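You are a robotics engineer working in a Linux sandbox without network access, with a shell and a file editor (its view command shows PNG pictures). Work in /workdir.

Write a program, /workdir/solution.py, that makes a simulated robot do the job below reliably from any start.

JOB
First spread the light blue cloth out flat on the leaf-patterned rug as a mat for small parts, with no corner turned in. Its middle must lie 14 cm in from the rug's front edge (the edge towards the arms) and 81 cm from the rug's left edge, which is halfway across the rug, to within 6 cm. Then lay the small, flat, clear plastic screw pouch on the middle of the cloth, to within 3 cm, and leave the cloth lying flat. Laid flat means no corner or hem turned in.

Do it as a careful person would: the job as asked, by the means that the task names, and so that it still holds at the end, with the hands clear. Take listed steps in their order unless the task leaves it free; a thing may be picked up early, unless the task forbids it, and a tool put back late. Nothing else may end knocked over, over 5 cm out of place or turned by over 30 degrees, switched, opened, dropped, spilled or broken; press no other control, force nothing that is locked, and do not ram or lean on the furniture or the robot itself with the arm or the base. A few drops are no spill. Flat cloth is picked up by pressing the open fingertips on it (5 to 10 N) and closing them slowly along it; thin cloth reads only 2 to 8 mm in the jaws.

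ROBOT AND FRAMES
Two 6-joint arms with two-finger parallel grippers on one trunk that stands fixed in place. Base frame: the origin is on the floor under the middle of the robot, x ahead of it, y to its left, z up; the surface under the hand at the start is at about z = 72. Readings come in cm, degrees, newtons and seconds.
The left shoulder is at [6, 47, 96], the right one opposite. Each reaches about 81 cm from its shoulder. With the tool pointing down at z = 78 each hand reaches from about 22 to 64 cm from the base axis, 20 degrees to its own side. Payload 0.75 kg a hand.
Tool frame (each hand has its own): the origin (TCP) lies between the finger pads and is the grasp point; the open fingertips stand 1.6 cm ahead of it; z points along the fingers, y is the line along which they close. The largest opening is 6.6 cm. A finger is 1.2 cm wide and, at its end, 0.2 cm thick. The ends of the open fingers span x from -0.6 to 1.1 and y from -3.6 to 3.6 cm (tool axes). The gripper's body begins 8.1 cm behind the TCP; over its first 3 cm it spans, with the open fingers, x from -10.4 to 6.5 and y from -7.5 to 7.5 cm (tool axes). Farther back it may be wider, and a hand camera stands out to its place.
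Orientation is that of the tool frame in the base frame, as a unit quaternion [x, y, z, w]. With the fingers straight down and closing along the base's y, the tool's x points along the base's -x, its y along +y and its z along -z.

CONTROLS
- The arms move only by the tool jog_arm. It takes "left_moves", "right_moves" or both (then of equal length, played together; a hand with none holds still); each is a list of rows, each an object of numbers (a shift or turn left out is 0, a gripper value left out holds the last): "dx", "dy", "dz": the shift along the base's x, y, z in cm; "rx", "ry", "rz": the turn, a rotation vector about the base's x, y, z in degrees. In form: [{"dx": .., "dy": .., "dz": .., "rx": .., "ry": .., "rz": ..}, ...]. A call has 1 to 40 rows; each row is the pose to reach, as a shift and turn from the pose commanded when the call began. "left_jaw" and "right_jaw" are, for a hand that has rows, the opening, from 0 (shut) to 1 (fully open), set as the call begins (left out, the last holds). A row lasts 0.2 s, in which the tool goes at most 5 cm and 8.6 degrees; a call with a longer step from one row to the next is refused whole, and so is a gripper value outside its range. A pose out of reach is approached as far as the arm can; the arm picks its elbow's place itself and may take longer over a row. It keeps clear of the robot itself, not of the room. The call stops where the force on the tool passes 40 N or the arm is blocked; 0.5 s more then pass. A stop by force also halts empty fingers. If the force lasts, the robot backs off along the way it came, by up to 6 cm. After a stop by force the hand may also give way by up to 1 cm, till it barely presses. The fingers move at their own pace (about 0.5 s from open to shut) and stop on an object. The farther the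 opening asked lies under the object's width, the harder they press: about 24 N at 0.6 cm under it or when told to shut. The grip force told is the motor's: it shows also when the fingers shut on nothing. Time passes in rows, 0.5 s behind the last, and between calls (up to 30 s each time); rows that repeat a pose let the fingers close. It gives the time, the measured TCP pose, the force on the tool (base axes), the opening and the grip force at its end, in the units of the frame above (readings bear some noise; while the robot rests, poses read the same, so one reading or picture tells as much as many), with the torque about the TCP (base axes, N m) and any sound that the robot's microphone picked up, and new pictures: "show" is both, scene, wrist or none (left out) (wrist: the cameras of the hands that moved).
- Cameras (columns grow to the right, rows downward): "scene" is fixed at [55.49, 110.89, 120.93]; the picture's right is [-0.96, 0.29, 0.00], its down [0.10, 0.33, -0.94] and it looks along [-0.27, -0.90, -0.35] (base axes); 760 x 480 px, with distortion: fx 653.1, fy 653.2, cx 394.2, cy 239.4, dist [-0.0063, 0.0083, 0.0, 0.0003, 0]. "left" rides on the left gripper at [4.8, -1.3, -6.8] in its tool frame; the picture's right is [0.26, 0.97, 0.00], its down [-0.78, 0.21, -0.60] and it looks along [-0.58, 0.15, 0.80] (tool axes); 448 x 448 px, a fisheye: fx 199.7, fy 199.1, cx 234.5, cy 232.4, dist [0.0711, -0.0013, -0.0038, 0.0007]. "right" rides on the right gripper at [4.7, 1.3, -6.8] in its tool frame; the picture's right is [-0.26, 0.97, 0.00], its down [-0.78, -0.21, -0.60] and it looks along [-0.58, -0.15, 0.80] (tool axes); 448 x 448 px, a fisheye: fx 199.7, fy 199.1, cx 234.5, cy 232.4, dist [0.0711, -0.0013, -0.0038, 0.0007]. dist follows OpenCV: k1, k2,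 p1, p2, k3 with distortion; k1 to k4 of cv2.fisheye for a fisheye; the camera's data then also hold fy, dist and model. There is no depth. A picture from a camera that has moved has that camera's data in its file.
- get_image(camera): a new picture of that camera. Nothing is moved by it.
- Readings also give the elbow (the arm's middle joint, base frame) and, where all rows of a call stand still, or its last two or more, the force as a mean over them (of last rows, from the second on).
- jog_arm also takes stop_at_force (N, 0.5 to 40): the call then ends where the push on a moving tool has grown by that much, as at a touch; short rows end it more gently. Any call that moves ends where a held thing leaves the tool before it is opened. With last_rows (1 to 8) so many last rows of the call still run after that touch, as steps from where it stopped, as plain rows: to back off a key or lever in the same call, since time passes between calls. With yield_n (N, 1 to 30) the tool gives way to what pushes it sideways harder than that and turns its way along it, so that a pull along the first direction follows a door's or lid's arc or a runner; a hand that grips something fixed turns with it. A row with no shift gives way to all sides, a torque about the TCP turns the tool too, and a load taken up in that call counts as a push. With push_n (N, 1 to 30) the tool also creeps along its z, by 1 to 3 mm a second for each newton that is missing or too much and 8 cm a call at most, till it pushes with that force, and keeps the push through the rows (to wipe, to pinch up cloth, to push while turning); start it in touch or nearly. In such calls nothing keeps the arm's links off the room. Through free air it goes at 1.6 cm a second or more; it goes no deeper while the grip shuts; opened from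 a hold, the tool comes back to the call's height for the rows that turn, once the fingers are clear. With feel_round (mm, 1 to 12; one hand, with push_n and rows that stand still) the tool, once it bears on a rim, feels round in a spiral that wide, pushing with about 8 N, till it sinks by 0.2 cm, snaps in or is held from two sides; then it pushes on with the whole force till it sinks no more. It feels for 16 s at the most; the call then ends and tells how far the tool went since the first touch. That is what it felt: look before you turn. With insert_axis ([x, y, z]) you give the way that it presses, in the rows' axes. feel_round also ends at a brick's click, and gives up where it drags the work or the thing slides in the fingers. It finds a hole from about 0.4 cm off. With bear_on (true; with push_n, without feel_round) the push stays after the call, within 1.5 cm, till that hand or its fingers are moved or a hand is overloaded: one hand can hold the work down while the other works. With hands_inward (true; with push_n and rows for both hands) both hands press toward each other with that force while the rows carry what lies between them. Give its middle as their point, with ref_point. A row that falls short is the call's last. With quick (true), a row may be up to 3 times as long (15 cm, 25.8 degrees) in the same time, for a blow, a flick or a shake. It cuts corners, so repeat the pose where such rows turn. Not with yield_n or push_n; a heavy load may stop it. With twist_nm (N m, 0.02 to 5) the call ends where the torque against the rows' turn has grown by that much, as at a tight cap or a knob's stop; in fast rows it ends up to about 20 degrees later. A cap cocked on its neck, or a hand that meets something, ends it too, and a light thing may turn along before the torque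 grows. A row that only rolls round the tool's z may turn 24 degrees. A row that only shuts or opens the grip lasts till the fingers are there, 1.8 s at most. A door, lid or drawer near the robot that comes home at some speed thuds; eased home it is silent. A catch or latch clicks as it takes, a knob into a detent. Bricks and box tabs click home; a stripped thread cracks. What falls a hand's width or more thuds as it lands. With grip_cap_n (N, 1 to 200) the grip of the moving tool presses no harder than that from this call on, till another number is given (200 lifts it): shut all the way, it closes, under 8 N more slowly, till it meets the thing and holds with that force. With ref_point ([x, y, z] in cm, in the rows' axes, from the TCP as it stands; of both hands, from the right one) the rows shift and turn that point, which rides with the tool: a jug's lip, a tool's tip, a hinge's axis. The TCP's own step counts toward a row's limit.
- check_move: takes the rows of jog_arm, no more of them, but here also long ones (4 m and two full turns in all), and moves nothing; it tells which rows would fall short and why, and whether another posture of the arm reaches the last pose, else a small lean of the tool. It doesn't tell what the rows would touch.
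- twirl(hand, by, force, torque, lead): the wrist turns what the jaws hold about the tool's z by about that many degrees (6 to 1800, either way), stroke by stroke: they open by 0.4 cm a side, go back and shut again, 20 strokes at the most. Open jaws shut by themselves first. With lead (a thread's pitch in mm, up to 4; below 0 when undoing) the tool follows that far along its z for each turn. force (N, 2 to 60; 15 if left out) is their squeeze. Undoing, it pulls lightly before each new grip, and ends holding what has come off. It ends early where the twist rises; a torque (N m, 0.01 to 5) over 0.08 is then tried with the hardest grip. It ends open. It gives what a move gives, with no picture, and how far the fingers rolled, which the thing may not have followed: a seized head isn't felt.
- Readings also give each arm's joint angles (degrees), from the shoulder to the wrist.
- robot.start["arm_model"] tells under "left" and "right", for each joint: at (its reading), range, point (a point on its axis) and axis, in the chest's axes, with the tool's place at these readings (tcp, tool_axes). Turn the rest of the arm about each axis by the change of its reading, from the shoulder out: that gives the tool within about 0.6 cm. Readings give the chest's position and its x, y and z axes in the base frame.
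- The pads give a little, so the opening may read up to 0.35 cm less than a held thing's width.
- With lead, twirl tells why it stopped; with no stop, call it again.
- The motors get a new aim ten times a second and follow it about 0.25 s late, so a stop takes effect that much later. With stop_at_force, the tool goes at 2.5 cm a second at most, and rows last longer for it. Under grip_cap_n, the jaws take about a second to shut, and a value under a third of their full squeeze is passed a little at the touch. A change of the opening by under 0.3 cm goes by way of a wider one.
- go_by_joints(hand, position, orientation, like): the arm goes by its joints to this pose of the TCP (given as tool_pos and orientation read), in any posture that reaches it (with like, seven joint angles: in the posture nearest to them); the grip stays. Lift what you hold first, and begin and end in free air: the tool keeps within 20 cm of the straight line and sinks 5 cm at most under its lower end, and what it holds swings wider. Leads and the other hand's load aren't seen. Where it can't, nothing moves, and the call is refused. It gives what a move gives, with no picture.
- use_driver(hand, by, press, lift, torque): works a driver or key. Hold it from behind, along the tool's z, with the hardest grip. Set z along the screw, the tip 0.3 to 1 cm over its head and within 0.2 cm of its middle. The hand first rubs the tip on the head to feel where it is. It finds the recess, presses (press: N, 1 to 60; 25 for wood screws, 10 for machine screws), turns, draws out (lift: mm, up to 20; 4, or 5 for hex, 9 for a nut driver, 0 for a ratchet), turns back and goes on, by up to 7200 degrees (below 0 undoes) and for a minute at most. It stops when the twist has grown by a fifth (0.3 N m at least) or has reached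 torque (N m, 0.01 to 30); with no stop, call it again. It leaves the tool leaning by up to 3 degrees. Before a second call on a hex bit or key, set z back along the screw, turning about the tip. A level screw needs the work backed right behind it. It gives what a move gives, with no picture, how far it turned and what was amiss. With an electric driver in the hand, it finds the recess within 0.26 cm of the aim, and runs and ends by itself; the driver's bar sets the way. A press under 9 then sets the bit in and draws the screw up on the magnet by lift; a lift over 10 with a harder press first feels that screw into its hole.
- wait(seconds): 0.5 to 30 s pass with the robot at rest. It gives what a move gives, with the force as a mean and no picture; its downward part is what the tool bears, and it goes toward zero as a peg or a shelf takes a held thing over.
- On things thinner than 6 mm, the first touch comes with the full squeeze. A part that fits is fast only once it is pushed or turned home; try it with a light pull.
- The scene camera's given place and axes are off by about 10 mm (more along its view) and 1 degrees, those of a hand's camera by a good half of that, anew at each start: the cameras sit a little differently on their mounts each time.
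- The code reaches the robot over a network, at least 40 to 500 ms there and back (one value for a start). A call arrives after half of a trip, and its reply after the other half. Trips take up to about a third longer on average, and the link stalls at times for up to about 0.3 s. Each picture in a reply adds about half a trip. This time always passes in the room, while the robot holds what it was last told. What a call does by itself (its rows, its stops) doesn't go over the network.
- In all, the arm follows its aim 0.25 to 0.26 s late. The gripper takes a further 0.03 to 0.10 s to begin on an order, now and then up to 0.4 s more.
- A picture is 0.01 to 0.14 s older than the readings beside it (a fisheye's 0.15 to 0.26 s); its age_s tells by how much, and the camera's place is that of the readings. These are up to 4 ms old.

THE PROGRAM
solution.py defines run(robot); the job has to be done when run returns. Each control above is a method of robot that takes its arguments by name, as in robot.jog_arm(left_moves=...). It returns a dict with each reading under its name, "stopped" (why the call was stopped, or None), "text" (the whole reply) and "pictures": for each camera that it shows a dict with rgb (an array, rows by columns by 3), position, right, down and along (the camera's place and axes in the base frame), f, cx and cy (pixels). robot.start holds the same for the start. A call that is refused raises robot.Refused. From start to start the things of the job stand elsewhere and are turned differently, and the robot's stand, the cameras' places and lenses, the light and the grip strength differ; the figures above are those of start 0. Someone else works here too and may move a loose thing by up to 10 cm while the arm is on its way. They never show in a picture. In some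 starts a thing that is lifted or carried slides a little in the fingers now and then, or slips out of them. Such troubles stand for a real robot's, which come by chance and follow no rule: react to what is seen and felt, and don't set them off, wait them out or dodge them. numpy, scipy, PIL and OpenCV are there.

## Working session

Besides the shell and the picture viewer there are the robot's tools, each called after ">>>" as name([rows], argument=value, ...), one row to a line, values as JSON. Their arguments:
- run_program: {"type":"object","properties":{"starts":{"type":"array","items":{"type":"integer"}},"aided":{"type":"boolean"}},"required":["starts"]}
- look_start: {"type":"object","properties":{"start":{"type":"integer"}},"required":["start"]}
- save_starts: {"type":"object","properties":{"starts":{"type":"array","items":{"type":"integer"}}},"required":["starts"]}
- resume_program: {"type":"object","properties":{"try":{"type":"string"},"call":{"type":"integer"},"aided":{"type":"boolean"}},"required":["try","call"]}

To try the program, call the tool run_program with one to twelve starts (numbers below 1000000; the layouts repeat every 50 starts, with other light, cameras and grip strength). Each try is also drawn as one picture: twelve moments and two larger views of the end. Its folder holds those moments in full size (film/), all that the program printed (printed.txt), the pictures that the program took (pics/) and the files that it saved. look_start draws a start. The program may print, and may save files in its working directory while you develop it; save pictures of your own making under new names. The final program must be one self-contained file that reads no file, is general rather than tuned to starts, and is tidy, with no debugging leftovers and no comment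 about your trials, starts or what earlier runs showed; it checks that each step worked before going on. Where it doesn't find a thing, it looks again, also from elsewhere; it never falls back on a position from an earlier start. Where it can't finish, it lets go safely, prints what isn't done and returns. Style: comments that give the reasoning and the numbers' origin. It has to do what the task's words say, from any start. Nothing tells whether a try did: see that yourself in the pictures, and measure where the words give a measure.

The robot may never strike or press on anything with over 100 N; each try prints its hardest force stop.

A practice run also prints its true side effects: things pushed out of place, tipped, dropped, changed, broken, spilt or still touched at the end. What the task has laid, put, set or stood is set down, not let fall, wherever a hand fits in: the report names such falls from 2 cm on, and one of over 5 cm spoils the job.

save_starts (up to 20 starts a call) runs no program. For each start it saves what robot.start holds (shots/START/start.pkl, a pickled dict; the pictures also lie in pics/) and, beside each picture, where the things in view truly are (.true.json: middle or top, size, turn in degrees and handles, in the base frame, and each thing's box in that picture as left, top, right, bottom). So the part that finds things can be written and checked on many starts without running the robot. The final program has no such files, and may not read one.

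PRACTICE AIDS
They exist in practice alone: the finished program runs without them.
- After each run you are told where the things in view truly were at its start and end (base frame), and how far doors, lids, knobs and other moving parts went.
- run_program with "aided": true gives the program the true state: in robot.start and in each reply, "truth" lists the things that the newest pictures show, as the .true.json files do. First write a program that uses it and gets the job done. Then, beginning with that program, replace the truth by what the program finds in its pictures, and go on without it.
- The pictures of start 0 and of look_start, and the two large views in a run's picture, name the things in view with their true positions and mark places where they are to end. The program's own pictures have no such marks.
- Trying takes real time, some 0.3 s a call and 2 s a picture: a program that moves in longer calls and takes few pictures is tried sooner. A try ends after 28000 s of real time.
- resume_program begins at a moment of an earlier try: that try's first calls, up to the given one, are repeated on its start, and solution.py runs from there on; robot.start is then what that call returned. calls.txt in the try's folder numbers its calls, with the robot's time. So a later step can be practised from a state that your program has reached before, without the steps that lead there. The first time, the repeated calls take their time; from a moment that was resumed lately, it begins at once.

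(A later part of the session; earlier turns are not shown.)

```bash
cd /workdir && ls -la . src exp tools runs && cat src/a_core.py
```

```text
.:
total 68
drwxr-xr-x 10 agent agent  4096 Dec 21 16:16 .
drwxr-xr-x 22 root  root   4096 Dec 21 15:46 ..
drwxr-xr-x  2 agent agent  4096 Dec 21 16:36 exp
drwxr-xr-x  2 agent agent  4096 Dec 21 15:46 pics
drwxr-xr-x 21 agent agent  4096 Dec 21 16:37 runs
drwxr-xr-x 42 agent agent  4096 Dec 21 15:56 shots
-rw-r--r--  1 agent agent 28032 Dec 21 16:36 solution.py
drwxr-xr-x  2 agent agent  4096 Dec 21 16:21 src
drwxr-xr-x  3 agent agent  4096 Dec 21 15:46 start0
drwxr-xr-x  2 agent agent  4096 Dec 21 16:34 tools
drwxr-xr-x  2 agent agent  4096 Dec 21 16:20 view

exp:
total 44
drwxr-xr-x  2 agent agent 4096 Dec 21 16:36 .
drwxr-xr-x 10 agent agent 4096 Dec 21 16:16 ..
-rw-r--r--  1 agent agent 2567 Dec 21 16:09 base.py
-rw-r--r--  1 agent agent 1588 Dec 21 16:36 dbg.py
-rw-r--r--  1 agent agent 1292 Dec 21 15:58 e1.py
-rw-r--r--  1 agent agent  687 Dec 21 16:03 e2.py
-rw-r--r--  1 agent agent  547 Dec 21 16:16 e3.py
-rw-r--r--  1 agent agent 1392 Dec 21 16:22 e4.py
-rw-r--r--  1 agent agent 1522 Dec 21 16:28 e5.py
-rw-r--r--  1 agent agent 2170 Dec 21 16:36 e6.py
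-rw-r--r--  1 agent agent 1564 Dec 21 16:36 survey.py

runs:
total 84
drwxr-xr-x 21 agent agent 4096 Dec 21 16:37 .
drwxr-xr-x 10 agent agent 4096 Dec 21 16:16 ..
drwxr-xr-x  3 agent agent 4096 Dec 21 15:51 002_start1
drwxr-xr-x  4 agent agent 4096 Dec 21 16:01 004_start0
drwxr-xr-x  4 agent agent 4096 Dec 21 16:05 005_start13
drwxr-xr-x  4 agent agent 4096 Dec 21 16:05 005_start28
drwxr-xr-x  4 agent agent 4096 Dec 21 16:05 005_start33
drwxr-xr-x  4 agent agent 4096 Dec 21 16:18 006_start24
drwxr-xr-x  4 agent agent 4096 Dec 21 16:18 006_start28
drwxr-xr-x  4 agent agent 4096 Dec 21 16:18 006_start33
drwxr-xr-x  4 agent agent 4096 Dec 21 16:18 006_start7
drwxr-xr-x  4 agent agent 4096 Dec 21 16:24 007_start13
drwxr-xr-x  4 agent agent 4096 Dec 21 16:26 007_start28
drwxr-xr-x  4 agent agent 4096 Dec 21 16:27 007_start33
drwxr-xr-x  4 agent agent 4096 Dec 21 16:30 008_start13
drwxr-xr-x  4 agent agent 4096 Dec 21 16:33 008_start2
drwxr-xr-x  4 agent agent 4096 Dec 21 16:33 008_start33
drwxr-xr-x  4 agent agent 4096 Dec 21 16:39 009_start13
drwxr-xr-x  4 agent agent 4096 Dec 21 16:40 009_start2
drwxr-xr-x  4 agent agent 4096 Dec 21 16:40 009_start24
drwxr-xr-x  4 agent agent 4096 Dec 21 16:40 009_start33

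src:
total 36
drwxr-xr-x  2 agent agent  4096 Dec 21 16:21 .
drwxr-xr-x 10 agent agent  4096 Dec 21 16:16 ..
-rw-r--r--  1 agent agent 12206 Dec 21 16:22 a_core.py
-rw-r--r--  1 agent agent  5210 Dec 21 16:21 b_calib.py
-rw-r--r--  1 agent agent  2985 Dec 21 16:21 c_rug.py
-rw-r--r--  1 agent agent  2309 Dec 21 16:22 d_cloth.py

tools:
total 72
drwxr-xr-x  2 agent agent 4096 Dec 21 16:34 .
drwxr-xr-x 10 agent agent 4096 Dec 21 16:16 ..
-rw-r--r--  1 agent agent 4932 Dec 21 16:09 ba.py
-rw-r--r--  1 agent agent 2043 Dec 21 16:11 fitq.py
-rw-r--r--  1 agent agent 1580 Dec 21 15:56 geo.py
-rw-r--r--  1 agent agent  727 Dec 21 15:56 mont.py
-rw-r--r--  1 agent agent 1102 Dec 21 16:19 off.py
-rw-r--r--  1 agent agent  569 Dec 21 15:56 summ.py
-rw-r--r--  1 agent agent  328 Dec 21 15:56 t1.py
-rw-r--r--  1 agent agent 1690 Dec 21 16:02 t2.py
-rw-r--r--  1 agent agent  232 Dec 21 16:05 t3.py
-rw-r--r--  1 agent agent 1559 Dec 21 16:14 t4.py
-rw-r--r--  1 agent agent 1060 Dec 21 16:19 t5.py
-rw-r--r--  1 agent agent 1060 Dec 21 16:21 t6.py
-rw-r--r--  1 agent agent  433 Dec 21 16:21 t7.py
-rw-r--r--  1 agent agent  588 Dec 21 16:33 t8.py
-rw-r--r--  1 agent agent  903 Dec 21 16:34 t9.py
import math

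import cv2
import numpy as np
from scipy.optimize import least_squares
from scipy.spatial.transform import Rotation

# Heights in cm. The task gives the bench as about 72; the calibration ties the arm to that plane.
BENCH_Z = 72.0
RUG_Z = BENCH_Z + 0.4
TIP_AHEAD = 1.6          # fingertips ahead of the TCP (task)
TIP_MIDDLE = np.array([0.25, 0.0, TIP_AHEAD])    # the ends span x from -0.6 to 1.1 (task)
TIP_HALF_WIDTH = 0.55    # a finger is 1.2 wide, a little less at its very end
FULL_OPENING = 6.6       # largest opening (task)
DOWN = np.diag([-1.0, 1.0, -1.0])
UP = np.array([0.0, 0.0, 1.0])


class Unfinished(Exception):
    """The job cannot be taken further; the text says what is missing."""


def note(*words):
    print(*words)


def turn(rotvec_deg):
    return cv2.Rodrigues(np.radians(np.asarray(rotvec_deg, float)))[0]


def rotvec(matrix):
    return np.degrees(Rotation.from_matrix(matrix).as_rotvec())


def attitude(yaw=0.0, lean=0.0):
    """Tool axes: fingers down, tipped forward by lean about their closing line, then turned by yaw.

    Both fingertips thus stay at one height, whatever the two angles are.
    """
    return turn([0, 0, yaw]) @ turn([0, -lean, 0]) @ DOWN


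def heading(deg):
    return np.array([math.cos(math.radians(deg)), math.sin(math.radians(deg))])


def bearing(vector):
    return math.degrees(math.atan2(vector[1], vector[0]))


def wrap(deg, period=360.0):
    return (deg + period / 2) % period - period / 2


# ---------------------------------------------------------------- the arm's geometry

class Kinematics:
    """The arm's model, and the errors between what the motors read and where the hand is."""

    # Joint zeros (6, degrees), shoulder and elbow sag with reach (2, degrees), shift of the whole
    # arm (3, cm), turn (3, degrees) and shift (3, cm) of the camera on its mount. The spreads
    # follow the task's figures: several degrees in the wrist, about half a cm at the camera.
    SPREAD = np.array([3, 1, 1, 6, 2, 4, 2, 2, 1, 1, 1.5, 0.6, 0.6, 0.6, 0.5, 0.5, 0.5], float)

    def __init__(self, start, side):
        model = start['arm_model'][side]
        self.used = [j for j, axis in enumerate(model['axis']) if np.any(axis)]
        chest, axes = np.array(start['chest position']), np.array(start['chest axes']).T
        self.at = np.array(model['at'])[self.used]
        self.limits = np.array(model['range'])[self.used]
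        self.points = chest + np.array(model['point'])[self.used] @ axes.T
        self.axes = np.array(model['axis'])[self.used] @ axes.T
        self.tcp = chest + axes @ model['tcp']
        self.tool = Rotation.from_matrix(axes @ np.array(model['tool_axes']).T).as_matrix()
        self.shoulder = self.points[1]
        self.errors = np.zeros(len(self.SPREAD))

    def forward(self, joints):
        place, axes = self.tcp, self.tool
        for j in reversed(range(len(joints))):
            spin = turn(self.axes[j] * (joints[j] - self.at[j]))
            place, axes = self.points[j] + spin @ (place - self.points[j]), spin @ axes
        return place, axes

    def true_forward(self, joints, errors=None):
        errors = self.errors if errors is None else errors
        stretch = np.linalg.norm((self.forward(joints)[0] - self.shoulder)[:2]) / 45 - 1
        real = joints + errors[:6]
        real[1:3] += errors[6:8] * stretch
        place, axes = self.forward(real)
        return place + errors[8:11], axes

    def correction(self, joints, errors=None):
        """Turn and shift that take anything read on the hand to where it truly is."""
        (read, read_axes), (true, true_axes) = self.forward(joints), self.true_forward(joints, errors)
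        spin = true_axes @ read_axes.T
        return spin, true - spin @ read

    def solve(self, place, axes, seed):
        """Joint readings at which the hand truly has this pose, and by how much they miss it."""
        def miss(joints):
            got, got_axes = self.true_forward(joints)
            return np.r_[got - place, 0.3 * rotvec(got_axes @ axes.T)]
        low, high = self.limits.T
        fit = least_squares(miss, np.clip(seed, low + 0.5, high - 0.5), bounds=(low, high), xtol=1e-5)
        return fit.x, float(np.linalg.norm(fit.fun))


# ---------------------------------------------------------------- pictures

class Sheet:
    """A patch of a level plane seen from above: rows run along x, columns along y."""

    def __init__(self, low, high, z, cell):
        self.low, self.z, self.cell = np.array(low, float), z, cell
        x, y = np.meshgrid(np.arange(low[0], high[0], cell), np.arange(low[1], high[1], cell), indexing='ij')
        self.points = np.stack([x, y, np.full_like(x, z)], -1)

    def place(self, column_row):
        return self.low + np.asarray(column_row, float)[..., ::-1] * self.cell

    def pixel(self, xy):
        return ((np.asarray(xy, float) - self.low) / self.cell)[..., ::-1]


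class View:
    """One picture of the hand's fisheye camera, with the arm's state when it was taken."""

    def __init__(self, picture, joints, opening, arm):
        self.picture, self.joints, self.opening, self.arm = picture, joints, opening, arm
        self.rgb = np.asarray(picture['rgb'])
        self.read_place = np.array(picture['position'], float)
        self.read_axes = np.array([picture['right'], picture['down'], picture['along']], float).T
        self.focal = np.array([picture['f'], picture['fy']])
        self.middle = np.array([picture['cx'], picture['cy']])
        self.update()

    def pose(self, errors):
        spin, shift = self.arm.model.correction(self.joints, errors)
        place = self.read_place + self.read_axes @ errors[14:17]
        return spin @ place + shift, spin @ self.read_axes @ turn(errors[11:14])

    def update(self):
        self.place, self.axes = self.pose(self.arm.model.errors)
        self.clear = self._clear_pixels()

    def _stretch(self, angle):
        return np.polyval(np.r_[self.picture['dist'][::-1], 1.0], angle * angle)

    def lens(self, local):
        """Pixels of points given in the camera's own axes."""
        side = np.hypot(local[..., 0], local[..., 1])
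        angle = np.minimum(np.arctan2(side, local[..., 2]), 1.6)
        scale = angle * self._stretch(angle) / np.maximum(side, 1e-9)
        return self.middle + self.focal * local[..., :2] * scale[..., None]

    def project(self, points):
        return self.lens((np.asarray(points, float) - self.place) @ self.axes)

    def rays(self, pixels):
        """Unit directions, in the camera's own axes, of these pixels."""
        flat = (np.asarray(pixels, float) - self.middle) / self.focal
        radius = np.maximum(np.linalg.norm(flat, axis=-1), 1e-9)
        angle = radius
        for _ in range(10):
            angle = radius / self._stretch(angle)
        return np.concatenate([flat * (np.sin(angle) / radius)[..., None], np.cos(angle)[..., None]], -1)

    def tool_pixels(self, points, errors=None):
        """Pixels of points given in the tool's frame."""
        errors = self.arm.model.errors if errors is None else errors
        local = (np.asarray(points, float) - self.arm.camera_place) @ self.arm.camera_axes
        return self.lens((local - errors[14:17]) @ turn(errors[11:14]))

    def _clear_pixels(self):
        """Pixels inside the lens's circle that the fingers do not hide."""
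        clear = np.zeros(self.rgb.shape[:2], np.uint8)
        cv2.circle(clear, tuple(int(v) for v in self.middle), int(1.18 * self.focal[0]), 1, -1)
        clear[[0, -1]] = clear[:, [0, -1]] = 0
        # A finger is a wedge that widens from its tip; its place is unsure till the mount is known.
        slack = 0.2 if self.arm.calibrated else 0.8
        for sign in (-1, 1):
            for z in np.arange(TIP_AHEAD + slack, -6.5, -0.2):
                back = max(TIP_AHEAD - z, 0)
                wide = TIP_HALF_WIDTH + 0.2 * back + slack
                inner, outer = self.opening / 2 - slack, self.opening / 2 + 0.2 + 0.62 * back + slack
                rim = [(TIP_MIDDLE[0] + x, sign * y, z) for x in (-wide, 0, wide) for y in np.linspace(inner, outer, 4)]
                cv2.fillConvexPoly(clear, cv2.convexHull(self.tool_pixels(rim).astype(np.int32)), 0)
        return clear

    def sample(self, points):
        """Colours at these points of the room (a 2-D array of them), and which are in sight."""
        pixels = self.project(points).astype(np.float32)
        colours = cv2.remap(self.rgb.astype(np.float32), pixels, None, cv2.INTER_LINEAR)
        return colours, cv2.remap(self.clear, pixels, None, cv2.INTER_NEAREST) > 0


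# ---------------------------------------------------------------- moving

class Arm:
    """One arm, moved and read in true base coordinates."""

    def __init__(self, robot, side):
        self.robot, self.side, self.reply = robot, side, robot.start
        self.model = Kinematics(robot.start, side)
        self.calibrated = False
        self.aim = self.read_pose()
        picture, (place, axes) = robot.start['pictures'][side], self.aim
        self.camera_place = (np.array(picture['position']) - place) @ axes
        self.camera_axes = axes.T @ np.array([picture['right'], picture['down'], picture['along']]).T

    def reading(self, name):
        return self.reply[f'{self.side}_{name}']

    def joints(self):
        return np.array(self.reading('joint angles'), float)[self.model.used]

    def opening(self):
        return self.reading('width')

    def read_pose(self):
        return np.array(self.reading('tool_pos'), float), Rotation.from_quat(self.reading('orientation')).as_matrix()

    def tips(self):
        """True place of the point midway between the fingertips, and the tool's true axes."""
        spin, shift = self.model.correction(self.joints())
        place, axes = self.read_pose()
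        return spin @ (place + axes @ TIP_MIDDLE) + shift, spin @ axes

    def look(self):
        picture = self.robot.get_image(camera=self.side)['pictures'][self.side]
        return View(picture, self.joints(), self.opening(), self)

    def order(self, tips, axes):
        """The pose to command so that the fingertips truly come to this one."""
        joints, _ = self.model.solve(tips - axes @ TIP_MIDDLE, axes, self.joints())
        spin, shift = self.model.correction(joints)
        return spin.T @ (tips - axes @ TIP_MIDDLE - shift), spin.T @ axes

    def play(self, poses, **options):
        """Command these poses, a row each. Returns why the arm stopped early, or None."""
        if 'jaw' in options:
            options[f'{self.side}_jaw'] = float(np.clip(options.pop('jaw') / FULL_OPENING, 0, 1))
        for first in range(0, len(poses), 40):
            part = poses[first:first + 40]
            rows = [dict(zip(('dx', 'dy', 'dz', 'rx', 'ry', 'rz'),
                             map(float, np.r_[place - self.aim[0], rotvec(axes @ self.aim[1].T)])))
                    for place, axes in part]
            self.reply = self.robot.jog_arm(**{f'{self.side}_moves': rows}, **options)
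            if self.reply['stopped']:
                self.aim = self.read_pose()
                return self.reply['stopped']
            self.aim = part[-1]
        return None

    def follow(self, path, step=3.0, rest=1, **options):
        """Take the fingertips through these true poses in straight lines, step cm a row."""
        poses, (place, axes) = [], self.aim
        for tips, tips_axes in path:
            goal, goal_axes = self.order(np.asarray(tips, float), tips_axes)
            swing = rotvec(goal_axes @ axes.T)
            count = max(1, math.ceil(np.linalg.norm(goal - place) / step),
                        math.ceil(np.linalg.norm(swing) / min(8.0, 3 * step)))
            poses += [(place + (goal - place) * k / count, turn(swing * k / count) @ axes)
                      for k in range(1, count + 1)]
            place, axes = goal, goal_axes
        return self.play(poses + poses[-1:] * rest, **options)

    def go(self, tips, axes, **options):
        return self.follow([(tips, axes)], **options)

    def set_jaw(self, opening, rows=3, **options):
        return self.play([self.aim] * rows, jaw=opening, **options)
```

```bash
cd /workdir && cat src/b_calib.py src/c_rug.py src/d_cloth.py
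```

```text
# ---------------------------------------------------------------- calibration

def pattern_marks(view, sheet):
    """Marks of the rug's pattern in a view: places on the sheet, descriptors and rays."""
    colours, seen = view.sample(sheet.points)
    # Brightness relative to the surroundings does not change with the arm's shadow.
    level = np.log(colours[..., :2].mean(-1) + 8)
    weight = seen.astype(np.float32)
    around = cv2.GaussianBlur(level * weight, (0, 0), 12) / (cv2.GaussianBlur(weight, (0, 0), 12) + 1e-6)
    grey = np.clip(128 + 200 * (level - around) * weight, 0, 255).astype(np.uint8)
    # At a flat angle of sight the pattern is smeared and upright things pass for pattern.
    steep = np.linalg.norm(sheet.points[..., :2] - view.place[:2], axis=-1) < 3 * (view.place[2] - sheet.z)
    sift = cv2.SIFT_create(nfeatures=900, contrastThreshold=0.02)
    keys = sift.detect(grey, cv2.erode((seen & steep).astype(np.uint8), np.ones((11, 11))))
    keys = [cv2.KeyPoint(*pt, size, 0, 0, octave) for pt, size, octave in {(k.pt, k.size, k.octave) for k in keys}]
    if len(keys) < 10:
        return None
    keys, descriptors = sift.compute(grey, keys)
    places = sheet.place([k.pt for k in keys])
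    return places, descriptors, view.rays(view.project(np.c_[places, np.full(len(places), sheet.z)]))


def pattern_pairs(views, sheet, reach):
    """(view, view, rays, rays) of marks seen twice, at most reach cm apart by the present model."""
    marks, pairs = [pattern_marks(view, sheet) for view in views], []
    for i, one in enumerate(marks):
        for j, other in enumerate(marks[:i]):
            if one is None or other is None:
                continue
            matches = cv2.BFMatcher(crossCheck=True).match(one[1], other[1])
            a, b = np.array([(m.queryIdx, m.trainIdx) for m in matches]).T
            near = np.linalg.norm(one[0][a] - other[0][b], axis=1) < reach
            a, b = a[near], b[near]
            if len(a) < 10:
                continue
            warp, agree = cv2.estimateAffine2D(one[0][a].astype(np.float32), other[0][b].astype(np.float32),
                                               ransacReprojThreshold=0.3)
            if warp is not None and agree.sum() >= 10:
                keep = np.flatnonzero(agree)
                keep = keep[::1 + len(keep) // 40]
                pairs.append((i, j, one[2][a[keep]], other[2][b[keep]]))
    return pairs


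def tip_corner(view, sign):
    """In the tool's frame: the corner of a fingertip that stands out farthest in the picture."""
    return TIP_MIDDLE + [TIP_HALF_WIDTH, sign * (view.opening / 2 + 0.1), 0]


def find_tip(view, sign):
    """Pixel of that corner, where the black finger stands against something lighter; else None."""
    corner = tip_corner(view, sign)
    guess, body, across = view.tool_pixels([corner, corner + [-0.5, sign * 0.5, -2.5], corner + [1, 0, 0]])
    outward = (across - guess) / np.linalg.norm(across - guess) + (guess - body) / np.linalg.norm(guess - body)
    half, zoom = 30, 4           # 30 px are three times the mount's stated error
    patch = cv2.getRectSubPix(view.rgb.max(-1), (2 * half, 2 * half), tuple(map(float, guess)))
    patch = cv2.resize(cv2.GaussianBlur(patch.astype(np.float32), (0, 0), 0.7), None, fx=zoom, fy=zoom)
    dark, light = np.percentile(patch, [4, 50])
    if light < 1.7 * dark + 10:
        return None
    _, parts, stats, _ = cv2.connectedComponentsWithStats((patch < dark + 0.45 * (light - dark)).astype(np.uint8))
    rows, columns = np.nonzero(parts == 1 + np.argmax(stats[1:, cv2.CC_STAT_AREA]))
    offsets = (np.c_[columns, rows] + 0.5) / zoom - half
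    best = offsets[np.argmax(offsets @ outward)]
    return guess + best if np.abs(best).max() < half - 3 else None


def fit_errors(model, views, pairs, tips):
    """Fit the arm's errors so that all views agree on the rug's plane and on the fingertips.

    Returns the median disagreement in pixels.
    """
    def misses(errors):
        poses, out = [view.pose(errors) for view in views], []
        for i, j, *both in pairs:
            spots, blur = [], 0
            for (place, axes), rays in zip((poses[i], poses[j]), both):
                rays = rays @ axes.T
                fall = np.maximum(-rays[:, 2], 0.1)
                length = (place[2] - RUG_Z) / fall
                spots.append(place[:2] + rays[:, :2] * length[:, None])
                blur = blur + length / np.sqrt(fall) / views[i].focal[0]
            out.append(((spots[0] - spots[1]) / blur[:, None]).ravel())
        # A fingertip counts for many marks, as nothing else ties the camera to the fingers as well.
        out += [4 * (view.tool_pixels(tip_corner(view, sign), errors) - pixel) for view, sign, pixel in tips]
        return np.concatenate(out)

    def cost(errors):
        miss = misses(errors)
        # The root of a soft absolute value, so that false matches pull little.
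        return np.r_[miss / (1 + miss * miss / 4) ** 0.25, 3 * errors / model.SPREAD]

    model.errors = least_squares(cost, model.errors, x_scale=model.SPREAD, max_nfev=25).x
    for view in views:
        view.update()
    return float(np.median(np.abs(misses(model.errors))))


# ---------------------------------------------------------------- the rug

class Edge:
    """The rug's front edge: a point on it, and the ways along it to the left and into the rug."""

    def __init__(self, points):
        slope, offset = np.polyfit(points[:, 1], points[:, 0], 1)
        self.origin = np.array([offset, 0.0])
        self.left = np.array([slope, 1.0]) / math.hypot(slope, 1)
        self.inward = np.array([self.left[1], -self.left[0]])

    def place(self, along, inward):
        return self.origin + np.multiply.outer(along, self.left) + np.multiply.outer(inward, self.inward)

    def along(self, xy):
        return (np.asarray(xy)[..., :2] - self.origin) @ self.left

    def depth(self, xy):
        return (np.asarray(xy)[..., :2] - self.origin) @ self.inward

    def height(self, xy):
        return RUG_Z if self.depth(xy) > 0 else BENCH_Z


def find_edge(views):
    """The longest straight line where the white bench gives way to the dark rug; None if none."""
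    points = []
    for view in views:
        sheet = Sheet((20, view.place[1] - 40), (85, view.place[1] + 40), RUG_Z, 0.2)
        colours, seen = view.sample(sheet.points)
        # In blue the cloth is about as bright as the bench, and the rug darkest.
        level = np.log(cv2.blur(colours[..., 2], (5, 1)) + 8)
        seen = cv2.erode(seen.astype(np.uint8), np.ones((11, 5))) > 0
        step = (level[:-4] - level[4:]) * seen[2:-2]
        for column in range(0, step.shape[1], 5):
            row = np.argmax(step[:, column])
            if step[row, column] > 0.6:      # a shadow's edge is far softer than that over 0.8 cm
                points.append(sheet.points[row + 2, column, :2])
    if len(points) < 20:
        return None
    points, best, random = np.array(points), None, np.random.default_rng(0)
    for _ in range(300):
        two = points[random.choice(len(points), 2, replace=False)]
        run = np.abs(two[0] - two[1])
        if run[1] > max(8, 2 * run[0]):
            near = np.abs(Edge(two).depth(points)) < 0.6
            if best is None or near.sum() > best.sum():
                best = near
    return Edge(points[best]) if best is not None and best.sum() >= 20 else None


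def find_rug_end(view, edge, sign):
    """How far along the front edge its dark hem ends, to the left (1) or right (-1); else None."""
    along = edge.along(view.place) + sign * np.arange(10, 90, 0.2)
    inward = np.arange(-3.0, 1.6, 0.15)
    xy = edge.place(*np.meshgrid(along, inward, indexing='ij'))
    colours, seen = view.sample(np.dstack([xy, np.full(xy.shape[:2], RUG_Z)]))
    blue, seen = colours[..., 2], seen.all(1)
    hem = blue[:, inward > -1].min(1) < 0.65 * (blue[:, inward < -1.2].max(1) + 1)
    for k in range(25, len(along) - 8):
        # Five cm of hem, then a stretch of bare bench, all in plain sight.
        if seen[k - 25:k + 8].all() and hem[k - 25:k].all() and not hem[k:k + 8].any():
            return float(along[k])
    return None


# ---------------------------------------------------------------- seeing the cloth

def blueness(colours):
    return (colours[..., 2] - colours[..., 0]) / (colours[..., 2] + colours[..., 0] + 10)


class Cloth:
    """The cloth's outline on the table, with its corners in counterclockwise order."""

    def __init__(self, outline, whole):
        self.outline, self.whole = outline.astype(np.float32), whole
        moments = cv2.moments(self.outline)
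        self.area = moments['m00']
        self.middle = np.array([moments['m10'], moments['m01']]) / self.area
        box = cv2.boxPoints(cv2.minAreaRect(self.outline))
        box = box[np.argsort([bearing(corner - self.middle) for corner in box])]
        self.corners = np.array([outline[np.argmax(outline @ (corner - box.mean(0)))] for corner in box])
        self.sides = np.linalg.norm(np.roll(self.corners, -1, 0) - self.corners, axis=1)


def find_cloth(view, z, near=None):
    """The light blue patch of a cloth's size in this view, taken to lie at height z; else None."""
    middle, span = (view.place[:2], 45) if near is None else (near, 24)
    sheet = Sheet(middle - span, middle + span, z, 0.1)
    colours, seen = view.sample(sheet.points)
    blue = blueness(cv2.GaussianBlur(colours, (0, 0), 1.5))
    # The cloth reads 0.3 or more; the bench stays under 0.1 in any light and the rug under 0.
    mask = cv2.morphologyEx(((blue > 0.17) & seen).astype(np.uint8), cv2.MORPH_OPEN, np.ones((3, 3)))
    count, parts, stats, _ = cv2.connectedComponentsWithStats(mask)
    best, best_score = None, 0
    for part in range(1, count):
        area = stats[part, cv2.CC_STAT_AREA] * sheet.cell ** 2
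        if not 40 < area < 400:
            continue
        patch = (parts == part).astype(np.uint8)
        outline = max(cv2.findContours(patch, cv2.RETR_EXTERNAL, cv2.CHAIN_APPROX_NONE)[0], key=len)
        cloth = Cloth(sheet.place(outline[:, 0]), bool(seen[cv2.dilate(patch, np.ones((5, 5))) > 0].all()))
        # Other blue things on the bench are a deeper blue, or broken up by labels and prints.
        plain = area > 0.8 * cloth.area and np.median(blue[patch > 0]) < 0.55
        score = area * np.median(colours[patch > 0, 1])
        if plain and score > best_score:
            best, best_score = cloth, score
    return best
```

```bash
cd /workdir && cat exp/dbg.py exp/survey.py exp/e6.py tools/off.py tools/mont.py
```

```text
# ---- development only
import pickle
LOG = open('log.txt', 'w', buffering=1); SHOTS = []
np.set_printoptions(suppress=True, precision=2, linewidth=200)
def note(*a): print(*a, file=LOG)
def dump(): pickle.dump(SHOTS, open('shots.pkl', 'wb'))
_look, _play = Arm.look, Arm.play
TRUTH = {}
def look(self):
    r = self.robot.get_image(camera=self.side); p = r['pictures'][self.side]
    SHOTS.append(dict(picture=p, joints=self.joints(), opening=self.opening(), errors=self.model.errors.copy(), calibrated=self.calibrated, truth=r.get('truth'), side=self.side))
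    for t in r.get('truth') or []:
        TRUTH[t['name']] = t
        if t['name'] == 'microfibre cloth':
            c = np.array(t['corners']); note('      TRUE cloth', t['centre'], 'top', t['top_z'], 'sides', np.linalg.norm(c - np.roll(c, 1, 0), axis=1).round(1), 'z', c[:, 2])
    note('    shot', len(SHOTS) - 1)
    return View(p, self.joints(), self.opening(), self)
def play(self, poses, **o):
    t = dict(o); r = _play(self, poses, **o); p, a = self.tips(); rp, ra = self.read_pose()
    note(f"    t={self.reply['time']:.0f} n={len(poses)} tips={p} lean={np.degrees(np.arccos(-a[2,2])):.1f} roll={np.degrees(np.arcsin(a[2,1])):.1f} yaw={bearing(a[:2,1])-90:.1f} lag={rp-self.aim[0]} F={np.array(self.reading('ft_force'))} w={self.opening()} {t or ''} {r or ''}")
    extra = [l for l in self.reply['text'].split('\n') if not l.startswith(('left_', 'right_', 'time', 'chest', 'right joints', 'left joints', 'stopped', 'pictures'))]
    if extra: note('    TEXT', extra)
    return r
Arm.look, Arm.play = look, play
def survey(robot):
    pickle.dump(robot.start, open('start.pkl', 'wb'))
    L, A = Arm(robot, 'left'), Arm(robot, 'right')
    L.go([32, 40, 105], attitude())
    A.go([45, -32, 101], attitude(), rest=2); V = [A.look()]
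    edge = find_edge(V); cloth = find_cloth(V[0], 72.2); e = edge.place(-32, 0)[0]; note('rough', e, cloth.middle)
    for p, yaw, lean in [((e-4,-10,103),85,0), ((e-4,-15,84),0,15), ((e+9,-35,81),0,32), ((e-2,-40,84),-60,0),
                         ((e-4,-75,100),-85,0), ((e-6,-60,86),45,0), ((e-12,-45,86),0,0), ((*cloth.middle,78),0,0)]:
        A.go(p, attitude(yaw, lean), rest=2); V.append(A.look())
    tips = [(V[-1], s, p) for s in (-1, 1) for p in [find_tip(V[-1], s)] if p is not None]
    sh = Sheet((e+4,-70),(e+28,10),RUG_Z,0.15)
    for reach in (10, 1.5):
        P = pattern_pairs(V, sh, reach); m = fit_errors(A.model, V, P, tips); A.calibrated = True
        note('cal', len(tips), len(P), m, A.model.errors)
    edge = find_edge(V); l, r = find_rug_end(V[1], edge, 1), find_rug_end(V[5], edge, -1); note('ends', l, r)
    if l is None and r is None: l = 50
    goal = edge.place(l - 81 if l else r + 81, 14); note('goal', goal)
    return A, edge, goal
def variant(robot, table):
    for st, v in table.items():
        d = pickle.load(open(f'/workdir/shots/{st}/start.pkl', 'rb'))
        if d['right_tool_pos'] == list(robot.start['right_tool_pos']): note('VARIANT', v); return v
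def low(lean): return TIP_HALF_WIDTH * math.sin(math.radians(lean))
def rep(c): note('SEEN', c.whole, c.middle, round(c.area, 1), c.sides)
def trail(points, theta, arm_):
        psi = bearing(b - a); phi = math.radians(wrap(theta - psi))
        theta = psi + math.degrees(2 * math.atan(math.tan(phi / 2) * math.exp(-np.linalg.norm(b - a) / 12)))
    return points[-1] - arm_ * heading(theta), theta
def run(robot):
    gap, inset, lift, via, press = variant(robot, {33: (2.5, 2.5, 4.0, 0, 0.3), 13: (2.5, 2.5, 4.0, 1, 0.3), 2: (2.5, 2.5, 5.5, 0, -0.5), 24: (2.5, 2.5, 5.5, 1, -0.5)})
    A, edge, goal = survey(robot)
    c = find_cloth(A.look(), 72.2)
    A.go((*(c.middle + [5, 0]), 88), attitude(), rest=2); c = find_cloth(A.look(), 72.2); rep(c)
    k = np.argmax(c.corners @ heading(-45)); d = c.corners[k] - c.middle; arm_ = np.linalg.norm(d) - inset; diag = bearing(d)
    lean = 38; p = c.middle + heading(diag) * (arm_ + 0.4); R = attitude(diag + 10, lean)
    A.go((*p, 75), R, jaw=gap); z = 72.0 + low(lean)
    A.go((*p, z - 0.5), R, step=0.5, rest=2)
    for j in (1.5, 0.7, 0): A.set_jaw(j, 2)
    A.look()
    A.go((*(p + 0.5 * heading(diag)), z + 2), R, step=0.5)
    q = goal + heading(-30) * arm_; z2 = RUG_Z + 0.2 + low(lean)
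    for _ in range(5):
        pts = [p, p + [4, 0], p + [13, -0.5], (p + [13, -0.5] + q) / 2 + [1, 0.7], q] if via else [p + (q - p) * f for f in (0, .15, .5, .75, 1)]
        m, th = trail(pts, diag, arm_); q = q + goal - [1.3, 0] - m
    note('plan', q, th, edge.depth(q)); q = pts[-1]; R2 = attitude(-22, lean)
    yaws = [0, -22, -10, -15, -22] if via else [0, -28, -25, -22, -22]
    for w, y, l in list(zip(pts, yaws, [lift, lift, lift, lift * 0.7, 1.2]))[1:]:
        A.go((*w, z2 + l), attitude(y, lean), step=0.8); A.look()
    robot.get_image(camera='scene')
    q = q + 0.3 * heading(th)
    A.go((*q, z2 - press), R2, step=0.4, rest=2); A.look()
    for j in (1.4, gap + 0.3): A.set_jaw(j, 2)
    A.look()
    for f, h in ((0.3, 0.4), (0.6, 1.0), (0.7, 1.7), (0.5, 2.6)):
        A.go((*(q + f * heading(0)), z2 + h), R2, step=0.5); A.look()
    A.go((*(q - [8, 0]), z2 + 7), R2, step=1.0)
    A.go((goal[0] - 5, goal[1], 90), attitude(0, 20), jaw=6.6, rest=2)
    rep(find_cloth(A.look(), 72.6))
    dump()
import sys,pickle,json,glob,time;sys.path.insert(0,'tools')
from mont import mont
for f in sorted(glob.glob('src/*.py')): exec(open(f).read())
np.set_printoptions(suppress=True,precision=2,linewidth=180)
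class FR: pass
def loadrun(d,cal=False):
    st=int(d.rstrip('/').split('start')[1].split('_')[0]);r=FR()
    import os
    r.start=pickle.load(open(f'{d}/start.pkl' if os.path.exists(f'{d}/start.pkl') else f'shots/{st}/start.pkl','rb'));A=Arm(r,'right')
    S=pickle.load(open(d+'/shots.pkl','rb'))
    if cal: A.model.errors=S[-1]['errors'];A.calibrated=True
    return A,[View(s['picture'],s['joints'],s['opening'],A) for s in S],S
def show(v,sh,label=None):
    c,ok=v.sample(sh.points);c=255*(c/255)**0.7;c[~ok]*=0.4;im=np.ascontiguousarray(c.astype('u1')[::-1,::-1,::-1])
    if label is not None: cv2.putText(im,str(label),(3,14),0,0.5,(0,255,255),1)
    return im
def px(sh,xy):
    p=sh.pixel(xy);return (int(round(sh.points.shape[1]-1-p[0])),int(round(sh.points.shape[0]-1-p[1])))
def tr(S,name):
    for s in S:
        for t in s['truth'] or []:
            if t['name']==name:return t
import sys,cv2,numpy as np
def mont(ims,cols,out,scale=1.0):
    ims=[cv2.resize(i,None,fx=scale,fy=scale,interpolation=cv2.INTER_AREA) for i in ims]
    h=max(i.shape[0] for i in ims);w=max(i.shape[1] for i in ims)
    rows=(len(ims)+cols-1)//cols
    M=np.zeros((rows*h,cols*w,3),np.uint8)
    for k,i in enumerate(ims):
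        M[k//cols*h:k//cols*h+i.shape[0],k%cols*w:k%cols*w+i.shape[1]]=i
    cv2.imwrite(out,M)
if __name__=='__main__':
    out,cols,scale=sys.argv[1],int(sys.argv[2]),float(sys.argv[3])
    ims=[]
    for f in sys.argv[4:]:
        i=cv2.imread(f); cv2.putText(i,'/'.join(f.split('/')[-3:]).replace('pics/','').replace('.png',''),(5,20),0,0.6,(0,255,255),2); ims.append(i)
    mont(ims,cols,out,scale)
```

```bash
cd /workdir && cut -c1-330 runs/009_start33/log.txt | grep -v "shot " | head -90
```

```text
VARIANT (2.5, 2.5, 4.0, 0, 0.3)
    t=4 n=15 tips=[ 32.3   39.47 105.76] lean=1.0 roll=-0.9 yaw=0.2 lag=[ 0.31 -0.5   0.76] F=[10.7 -4.5  4.5] w=6.58  
    t=6 n=6 tips=[ 45.01 -31.98 100.89] lean=0.5 roll=-0.1 yaw=0.3 lag=[ 0.    0.02 -0.11] F=[-14.3  -6.1  -7.6] w=6.61  
      TRUE cloth [37.2, -23.2, 72.1] top 72.2 sides [14.6 14.7 14.7 14.7] z [72.1 72.1 72.1 72.2]
rough 50.48223397052345 [ 37.82 -28.15]
    t=9 n=13 tips=[ 46.49 -12.14 102.73] lean=0.7 roll=0.2 yaw=76.8 lag=[ 0.05 -2.17 -0.27] F=[-4.6 -5.4  0.2] w=6.61  
    TEXT ['right hand out of reach, approached as far as the arm can: row 11 (row 11: the arm is stretched; short by 2.2 cm and 8.0 degrees)']
      TRUE cloth [37.2, -23.2, 72.1] top 72.2 sides [14.6 14.7 14.7 14.7] z [72.1 72.1 72.1 72.2]
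    t=13 n=13 tips=[ 46.21 -17.36  83.65] lean=15.3 roll=1.6 yaw=-7.4 lag=[-0.28 -2.38 -0.35] F=[-0.3 -1.7  1.8] w=6.61  
      TRUE cloth [37.2, -23.2, 72.1] top 72.2 sides [14.6 14.7 14.7 14.7] z [72.1 72.1 72.1 72.2]
    t=16 n=10 tips=[ 58.85 -36.97  80.66] lean=32.1 roll=3.8 yaw=-6.4 lag=[-0.64 -2.   -0.34] F=[-6.7 -0.1  3.2] w=6.61  
      TRUE cloth [37.2, -23.2, 72.1] top 72.2 sides [14.6 14.7 14.7 14.7] z [72.1 72.1 72.1 72.2]
    t=19 n=11 tips=[ 47.48 -42.08  82.57] lean=2.4 roll=-2.4 yaw=-67.6 lag=[-0.98 -2.06 -1.43] F=[-1.   1.  -8.1] w=6.61  
      TRUE cloth [37.2, -23.2, 72.1] top 72.2 sides [14.6 14.7 14.7 14.7] z [72.1 72.1 72.1 72.2]
    t=23 n=15 tips=[ 46.28 -76.83  99.61] lean=0.9 roll=-0.6 yaw=-92.4 lag=[-0.21 -1.81 -0.39] F=[-19.3  14.6  -8.9] w=6.61  
      TRUE cloth [37.2, -23.2, 72.1] top 72.2 sides [14.6 14.7 14.7 14.7] z [72.1 72.1 72.1 72.2]
    t=27 n=19 tips=[ 43.86 -62.1   84.93] lean=2.2 roll=2.1 yaw=36.7 lag=[-0.56 -2.17 -1.07] F=[15.3 -7.3 -2.6] w=6.61  
      TRUE cloth [37.2, -23.2, 72.1] top 72.2 sides [14.6 14.7 14.7 14.7] z [72.1 72.1 72.1 72.2]
    t=30 n=8 tips=[ 38.22 -47.19  85.49] lean=0.8 roll=0.1 yaw=-7.8 lag=[-0.24 -2.23 -0.51] F=[13.8 -0.9 -2.5] w=6.61  
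      TRUE cloth [37.2, -23.2, 72.1] top 72.2 sides [14.6 14.7 14.7 14.7] z [72.1 72.1 72.1 72.2]
    t=33 n=9 tips=[ 37.08 -30.71  78.09] lean=0.4 roll=-0.3 yaw=-7.9 lag=[-0.75 -2.58  0.09] F=[-9.9 -6.1  4.4] w=6.61  
      TRUE cloth [37.2, -23.2, 72.1] top 72.2 sides [14.6 14.7 14.7 14.7] z [72.1 72.1 72.1 72.2]
cal 2 6 0.16796920123730946 [-0.03 -0.03  0.06  6.54 -0.49  2.88 -0.   -0.26  0.    0.    0.13 -0.41  0.03  0.38  0.01 -0.01 -0.08]
cal 2 18 0.13818746746159283 [-0.   -0.08  0.21  6.61 -0.41  2.92 -0.26  0.03 -0.   -0.    0.08 -0.52  0.17  0.45 -0.02 -0.03 -0.09]
ends 47.15844311230856 -115.2873385120362
goal [ 63.45 -32.69]
      TRUE cloth [37.2, -23.2, 72.1] top 72.2 sides [14.6 14.7 14.7 14.7] z [72.1 72.1 72.1 72.2]
    t=40 n=6 tips=[ 40.54 -24.48  86.73] lean=1.0 roll=-0.9 yaw=-8.0 lag=[-0.46 -2.64 -1.26] F=[-3.3 -3.4 -6.5] w=6.61  
      TRUE cloth [37.2, -23.2, 72.1] top 72.2 sides [14.6 14.7 14.7 14.7] z [72.1 72.1 72.1 72.2]
SEEN True [ 36.36 -21.63] 211.9 [14.15 14.19 14.15 14.19]
    t=43 n=7 tips=[ 42.25 -28.88  75.31] lean=38.9 roll=5.0 yaw=-36.1 lag=[-0.2  -2.18  0.26] F=[4.3 2.2 4.8] w=2.49 {'jaw': 2.5} 
    t=45 n=9 tips=[ 41.93 -29.36  72.34] lean=39.4 roll=4.1 yaw=-36.1 lag=[-0.5  -2.6   0.44] F=[-13.8 -10.1  18.4] w=2.59  
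    t=47 n=2 tips=[ 42.02 -29.33  72.34] lean=39.6 roll=4.3 yaw=-36.0 lag=[-0.43 -2.57  0.43] F=[-10.7  -4.   16.4] w=1.59 {'jaw': 1.5} 
    t=49 n=2 tips=[ 42.24 -29.08  72.35] lean=39.4 roll=4.4 yaw=-35.8 lag=[-0.21 -2.32  0.45] F=[-3.3 -3.3  9.5] w=0.75 {'jaw': 0.7} 
    t=50 n=2 tips=[ 42.31 -29.01  72.34] lean=39.6 roll=4.7 yaw=-35.7 lag=[-0.15 -2.27  0.45] F=[-2.8 -0.2  9.3] w=0.1 {'jaw': 0} 
      TRUE cloth [37.5, -23.7, 72.1] top 72.5 sides [13.9 14.7 14.8 14.7] z [72.1 72.1 72.1 72.2]
    t=53 n=7 tips=[ 42.18 -29.3   73.36] lean=38.3 roll=3.3 yaw=-35.7 lag=[-0.62 -2.23 -1.06] F=[  7.5   6.3 -10.7] w=0.08  
plan [ 69.14 -35.22] -19.91835032514341 19.48412652743621
    t=55 n=7 tips=[ 45.33 -30.77  75.6 ] lean=38.3 roll=2.4 yaw=-34.3 lag=[-1.06 -2.69 -1.42] F=[-2.3 -1.4 -8.7] w=0.08  
      TRUE cloth [40.0, -26.4, 72.5] top 75.4 sides [13.5 14.6 14.8 14.7] z [74.4 72.1 72.1 72.2]
    t=59 n=14 tips=[ 55.09 -33.33  76.79] lean=38.6 roll=4.3 yaw=-31.1 lag=[-0.72 -2.31 -0.2 ] F=[-12.9  -5.3   5.2] w=0.08  
      TRUE cloth [48.4, -31.5, 72.9] top 76.5 sides [12.8 14.6 14.7 14.7] z [75.2 72.5 72.1 72.2]
    t=62 n=10 tips=[ 61.71 -35.38  75.45] lean=38.6 roll=4.3 yaw=-28.2 lag=[-0.78 -2.2  -0.33] F=[-13.7  -4.5   6.9] w=0.08  
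      TRUE cloth [54.1, -34.0, 72.8] top 75.1 sides [13.4 14.7 14.7 14.8] z [73.9 72.5 72.1 72.6]
    t=64 n=10 tips=[ 68.41 -37.42  73.58] lean=38.4 roll=4.2 yaw=-28.0 lag=[-0.76 -2.1  -0.59] F=[-19.1  -4.6   6.7] w=0.08  
      TRUE cloth [60.4, -36.3, 72.6] top 73.2 sides [14.  14.7 14.7 14.8] z [72.7 72.5 72.5 72.6]
    t=67 n=6 tips=[ 69.01 -37.49  72.99] lean=39.1 roll=4.5 yaw=-28.0 lag=[-0.47 -2.06  0.32] F=[-14.   -2.3  11.9] w=0.09  
      TRUE cloth [60.8, -36.4, 72.5] top 73.1 sides [14.  14.7 14.7 14.8] z [72.5 72.5 72.5 72.6]
    t=68 n=2 tips=[ 69.06 -37.48  72.95] lean=38.9 roll=4.7 yaw=-27.9 lag=[-0.43 -2.08  0.27] F=[-17.6  -3.4  12.7] w=1.4 {'jaw': 1.4} 
    t=70 n=2 tips=[ 69.2  -37.15  73.03] lean=39.4 roll=5.0 yaw=-27.5 lag=[-0.31 -1.72  0.33] F=[-11.2  -1.9   8.6] w=2.79 {'jaw': 2.8} 
      TRUE cloth [61.0, -36.2, 72.5] top 72.8 sides [14.6 14.7 14.7 14.8] z [72.5 72.5 72.5 72.6]
    t=71 n=3 tips=[ 69.19 -37.16  73.03] lean=38.7 roll=4.8 yaw=-27.6 lag=[-0.6  -1.74 -0.37] F=[-16.   -3.5   6.8] w=2.79  
      TRUE cloth [61.0, -36.2, 72.5] top 72.8 sides [14.6 14.7 14.7 14.8] z [72.5 72.5 72.5 72.6]
    t=72 n=3 tips=[ 69.23 -37.66  73.2 ] lean=38.2 roll=4.1 yaw=-28.2 lag=[-0.82 -2.23 -0.78] F=[-18.3  -5.1   6.2] w=2.79  
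      TRUE cloth [61.0, -36.2, 72.5] top 72.8 sides [14.5 14.7 14.7 14.8] z [72.5 72.5 72.5 72.6]
    t=74 n=3 tips=[ 69.17 -37.69  73.21] lean=37.9 roll=3.8 yaw=-28.3 lag=[-0.97 -2.25 -1.46] F=[-8.3 -2.7  0.3] w=2.79  
      TRUE cloth [61.0, -36.2, 72.5] top 72.8 sides [14.5 14.7 14.7 14.8] z [72.5 72.5 72.5 72.6]
    t=76 n=3 tips=[ 68.87 -37.78  72.96] lean=37.4 roll=3.3 yaw=-28.3 lag=[-1.04 -2.33 -2.62] F=[ 20.    5.3 -10.9] w=2.79  
      TRUE cloth [61.0, -36.2, 72.5] top 72.8 sides [14.5 14.7 14.7 14.8] z [72.5 72.5 72.5 72.6]
    t=79 n=11 tips=[ 60.68 -37.93  77.93] lean=37.1 roll=2.9 yaw=-28.8 lag=[-0.73 -2.53 -2.04] F=[16.2  4.3 -8.5] w=2.79  
    t=80 n=6 tips=[ 57.69 -34.84  87.84] lean=18.4 roll=1.7 yaw=-7.5 lag=[-0.79 -2.12 -2.18] F=[-3.1  0.4 -8.2] w=6.62 {'jaw': 6.6} 
      TRUE cloth [61.0, -36.2, 72.5] top 72.8 sides [14.5 14.7 14.7 14.8] z [72.5 72.5 72.5 72.6]
SEEN True [ 60.69 -33.82] 225.0 [14.29 14.4  14.53 14.58]
```

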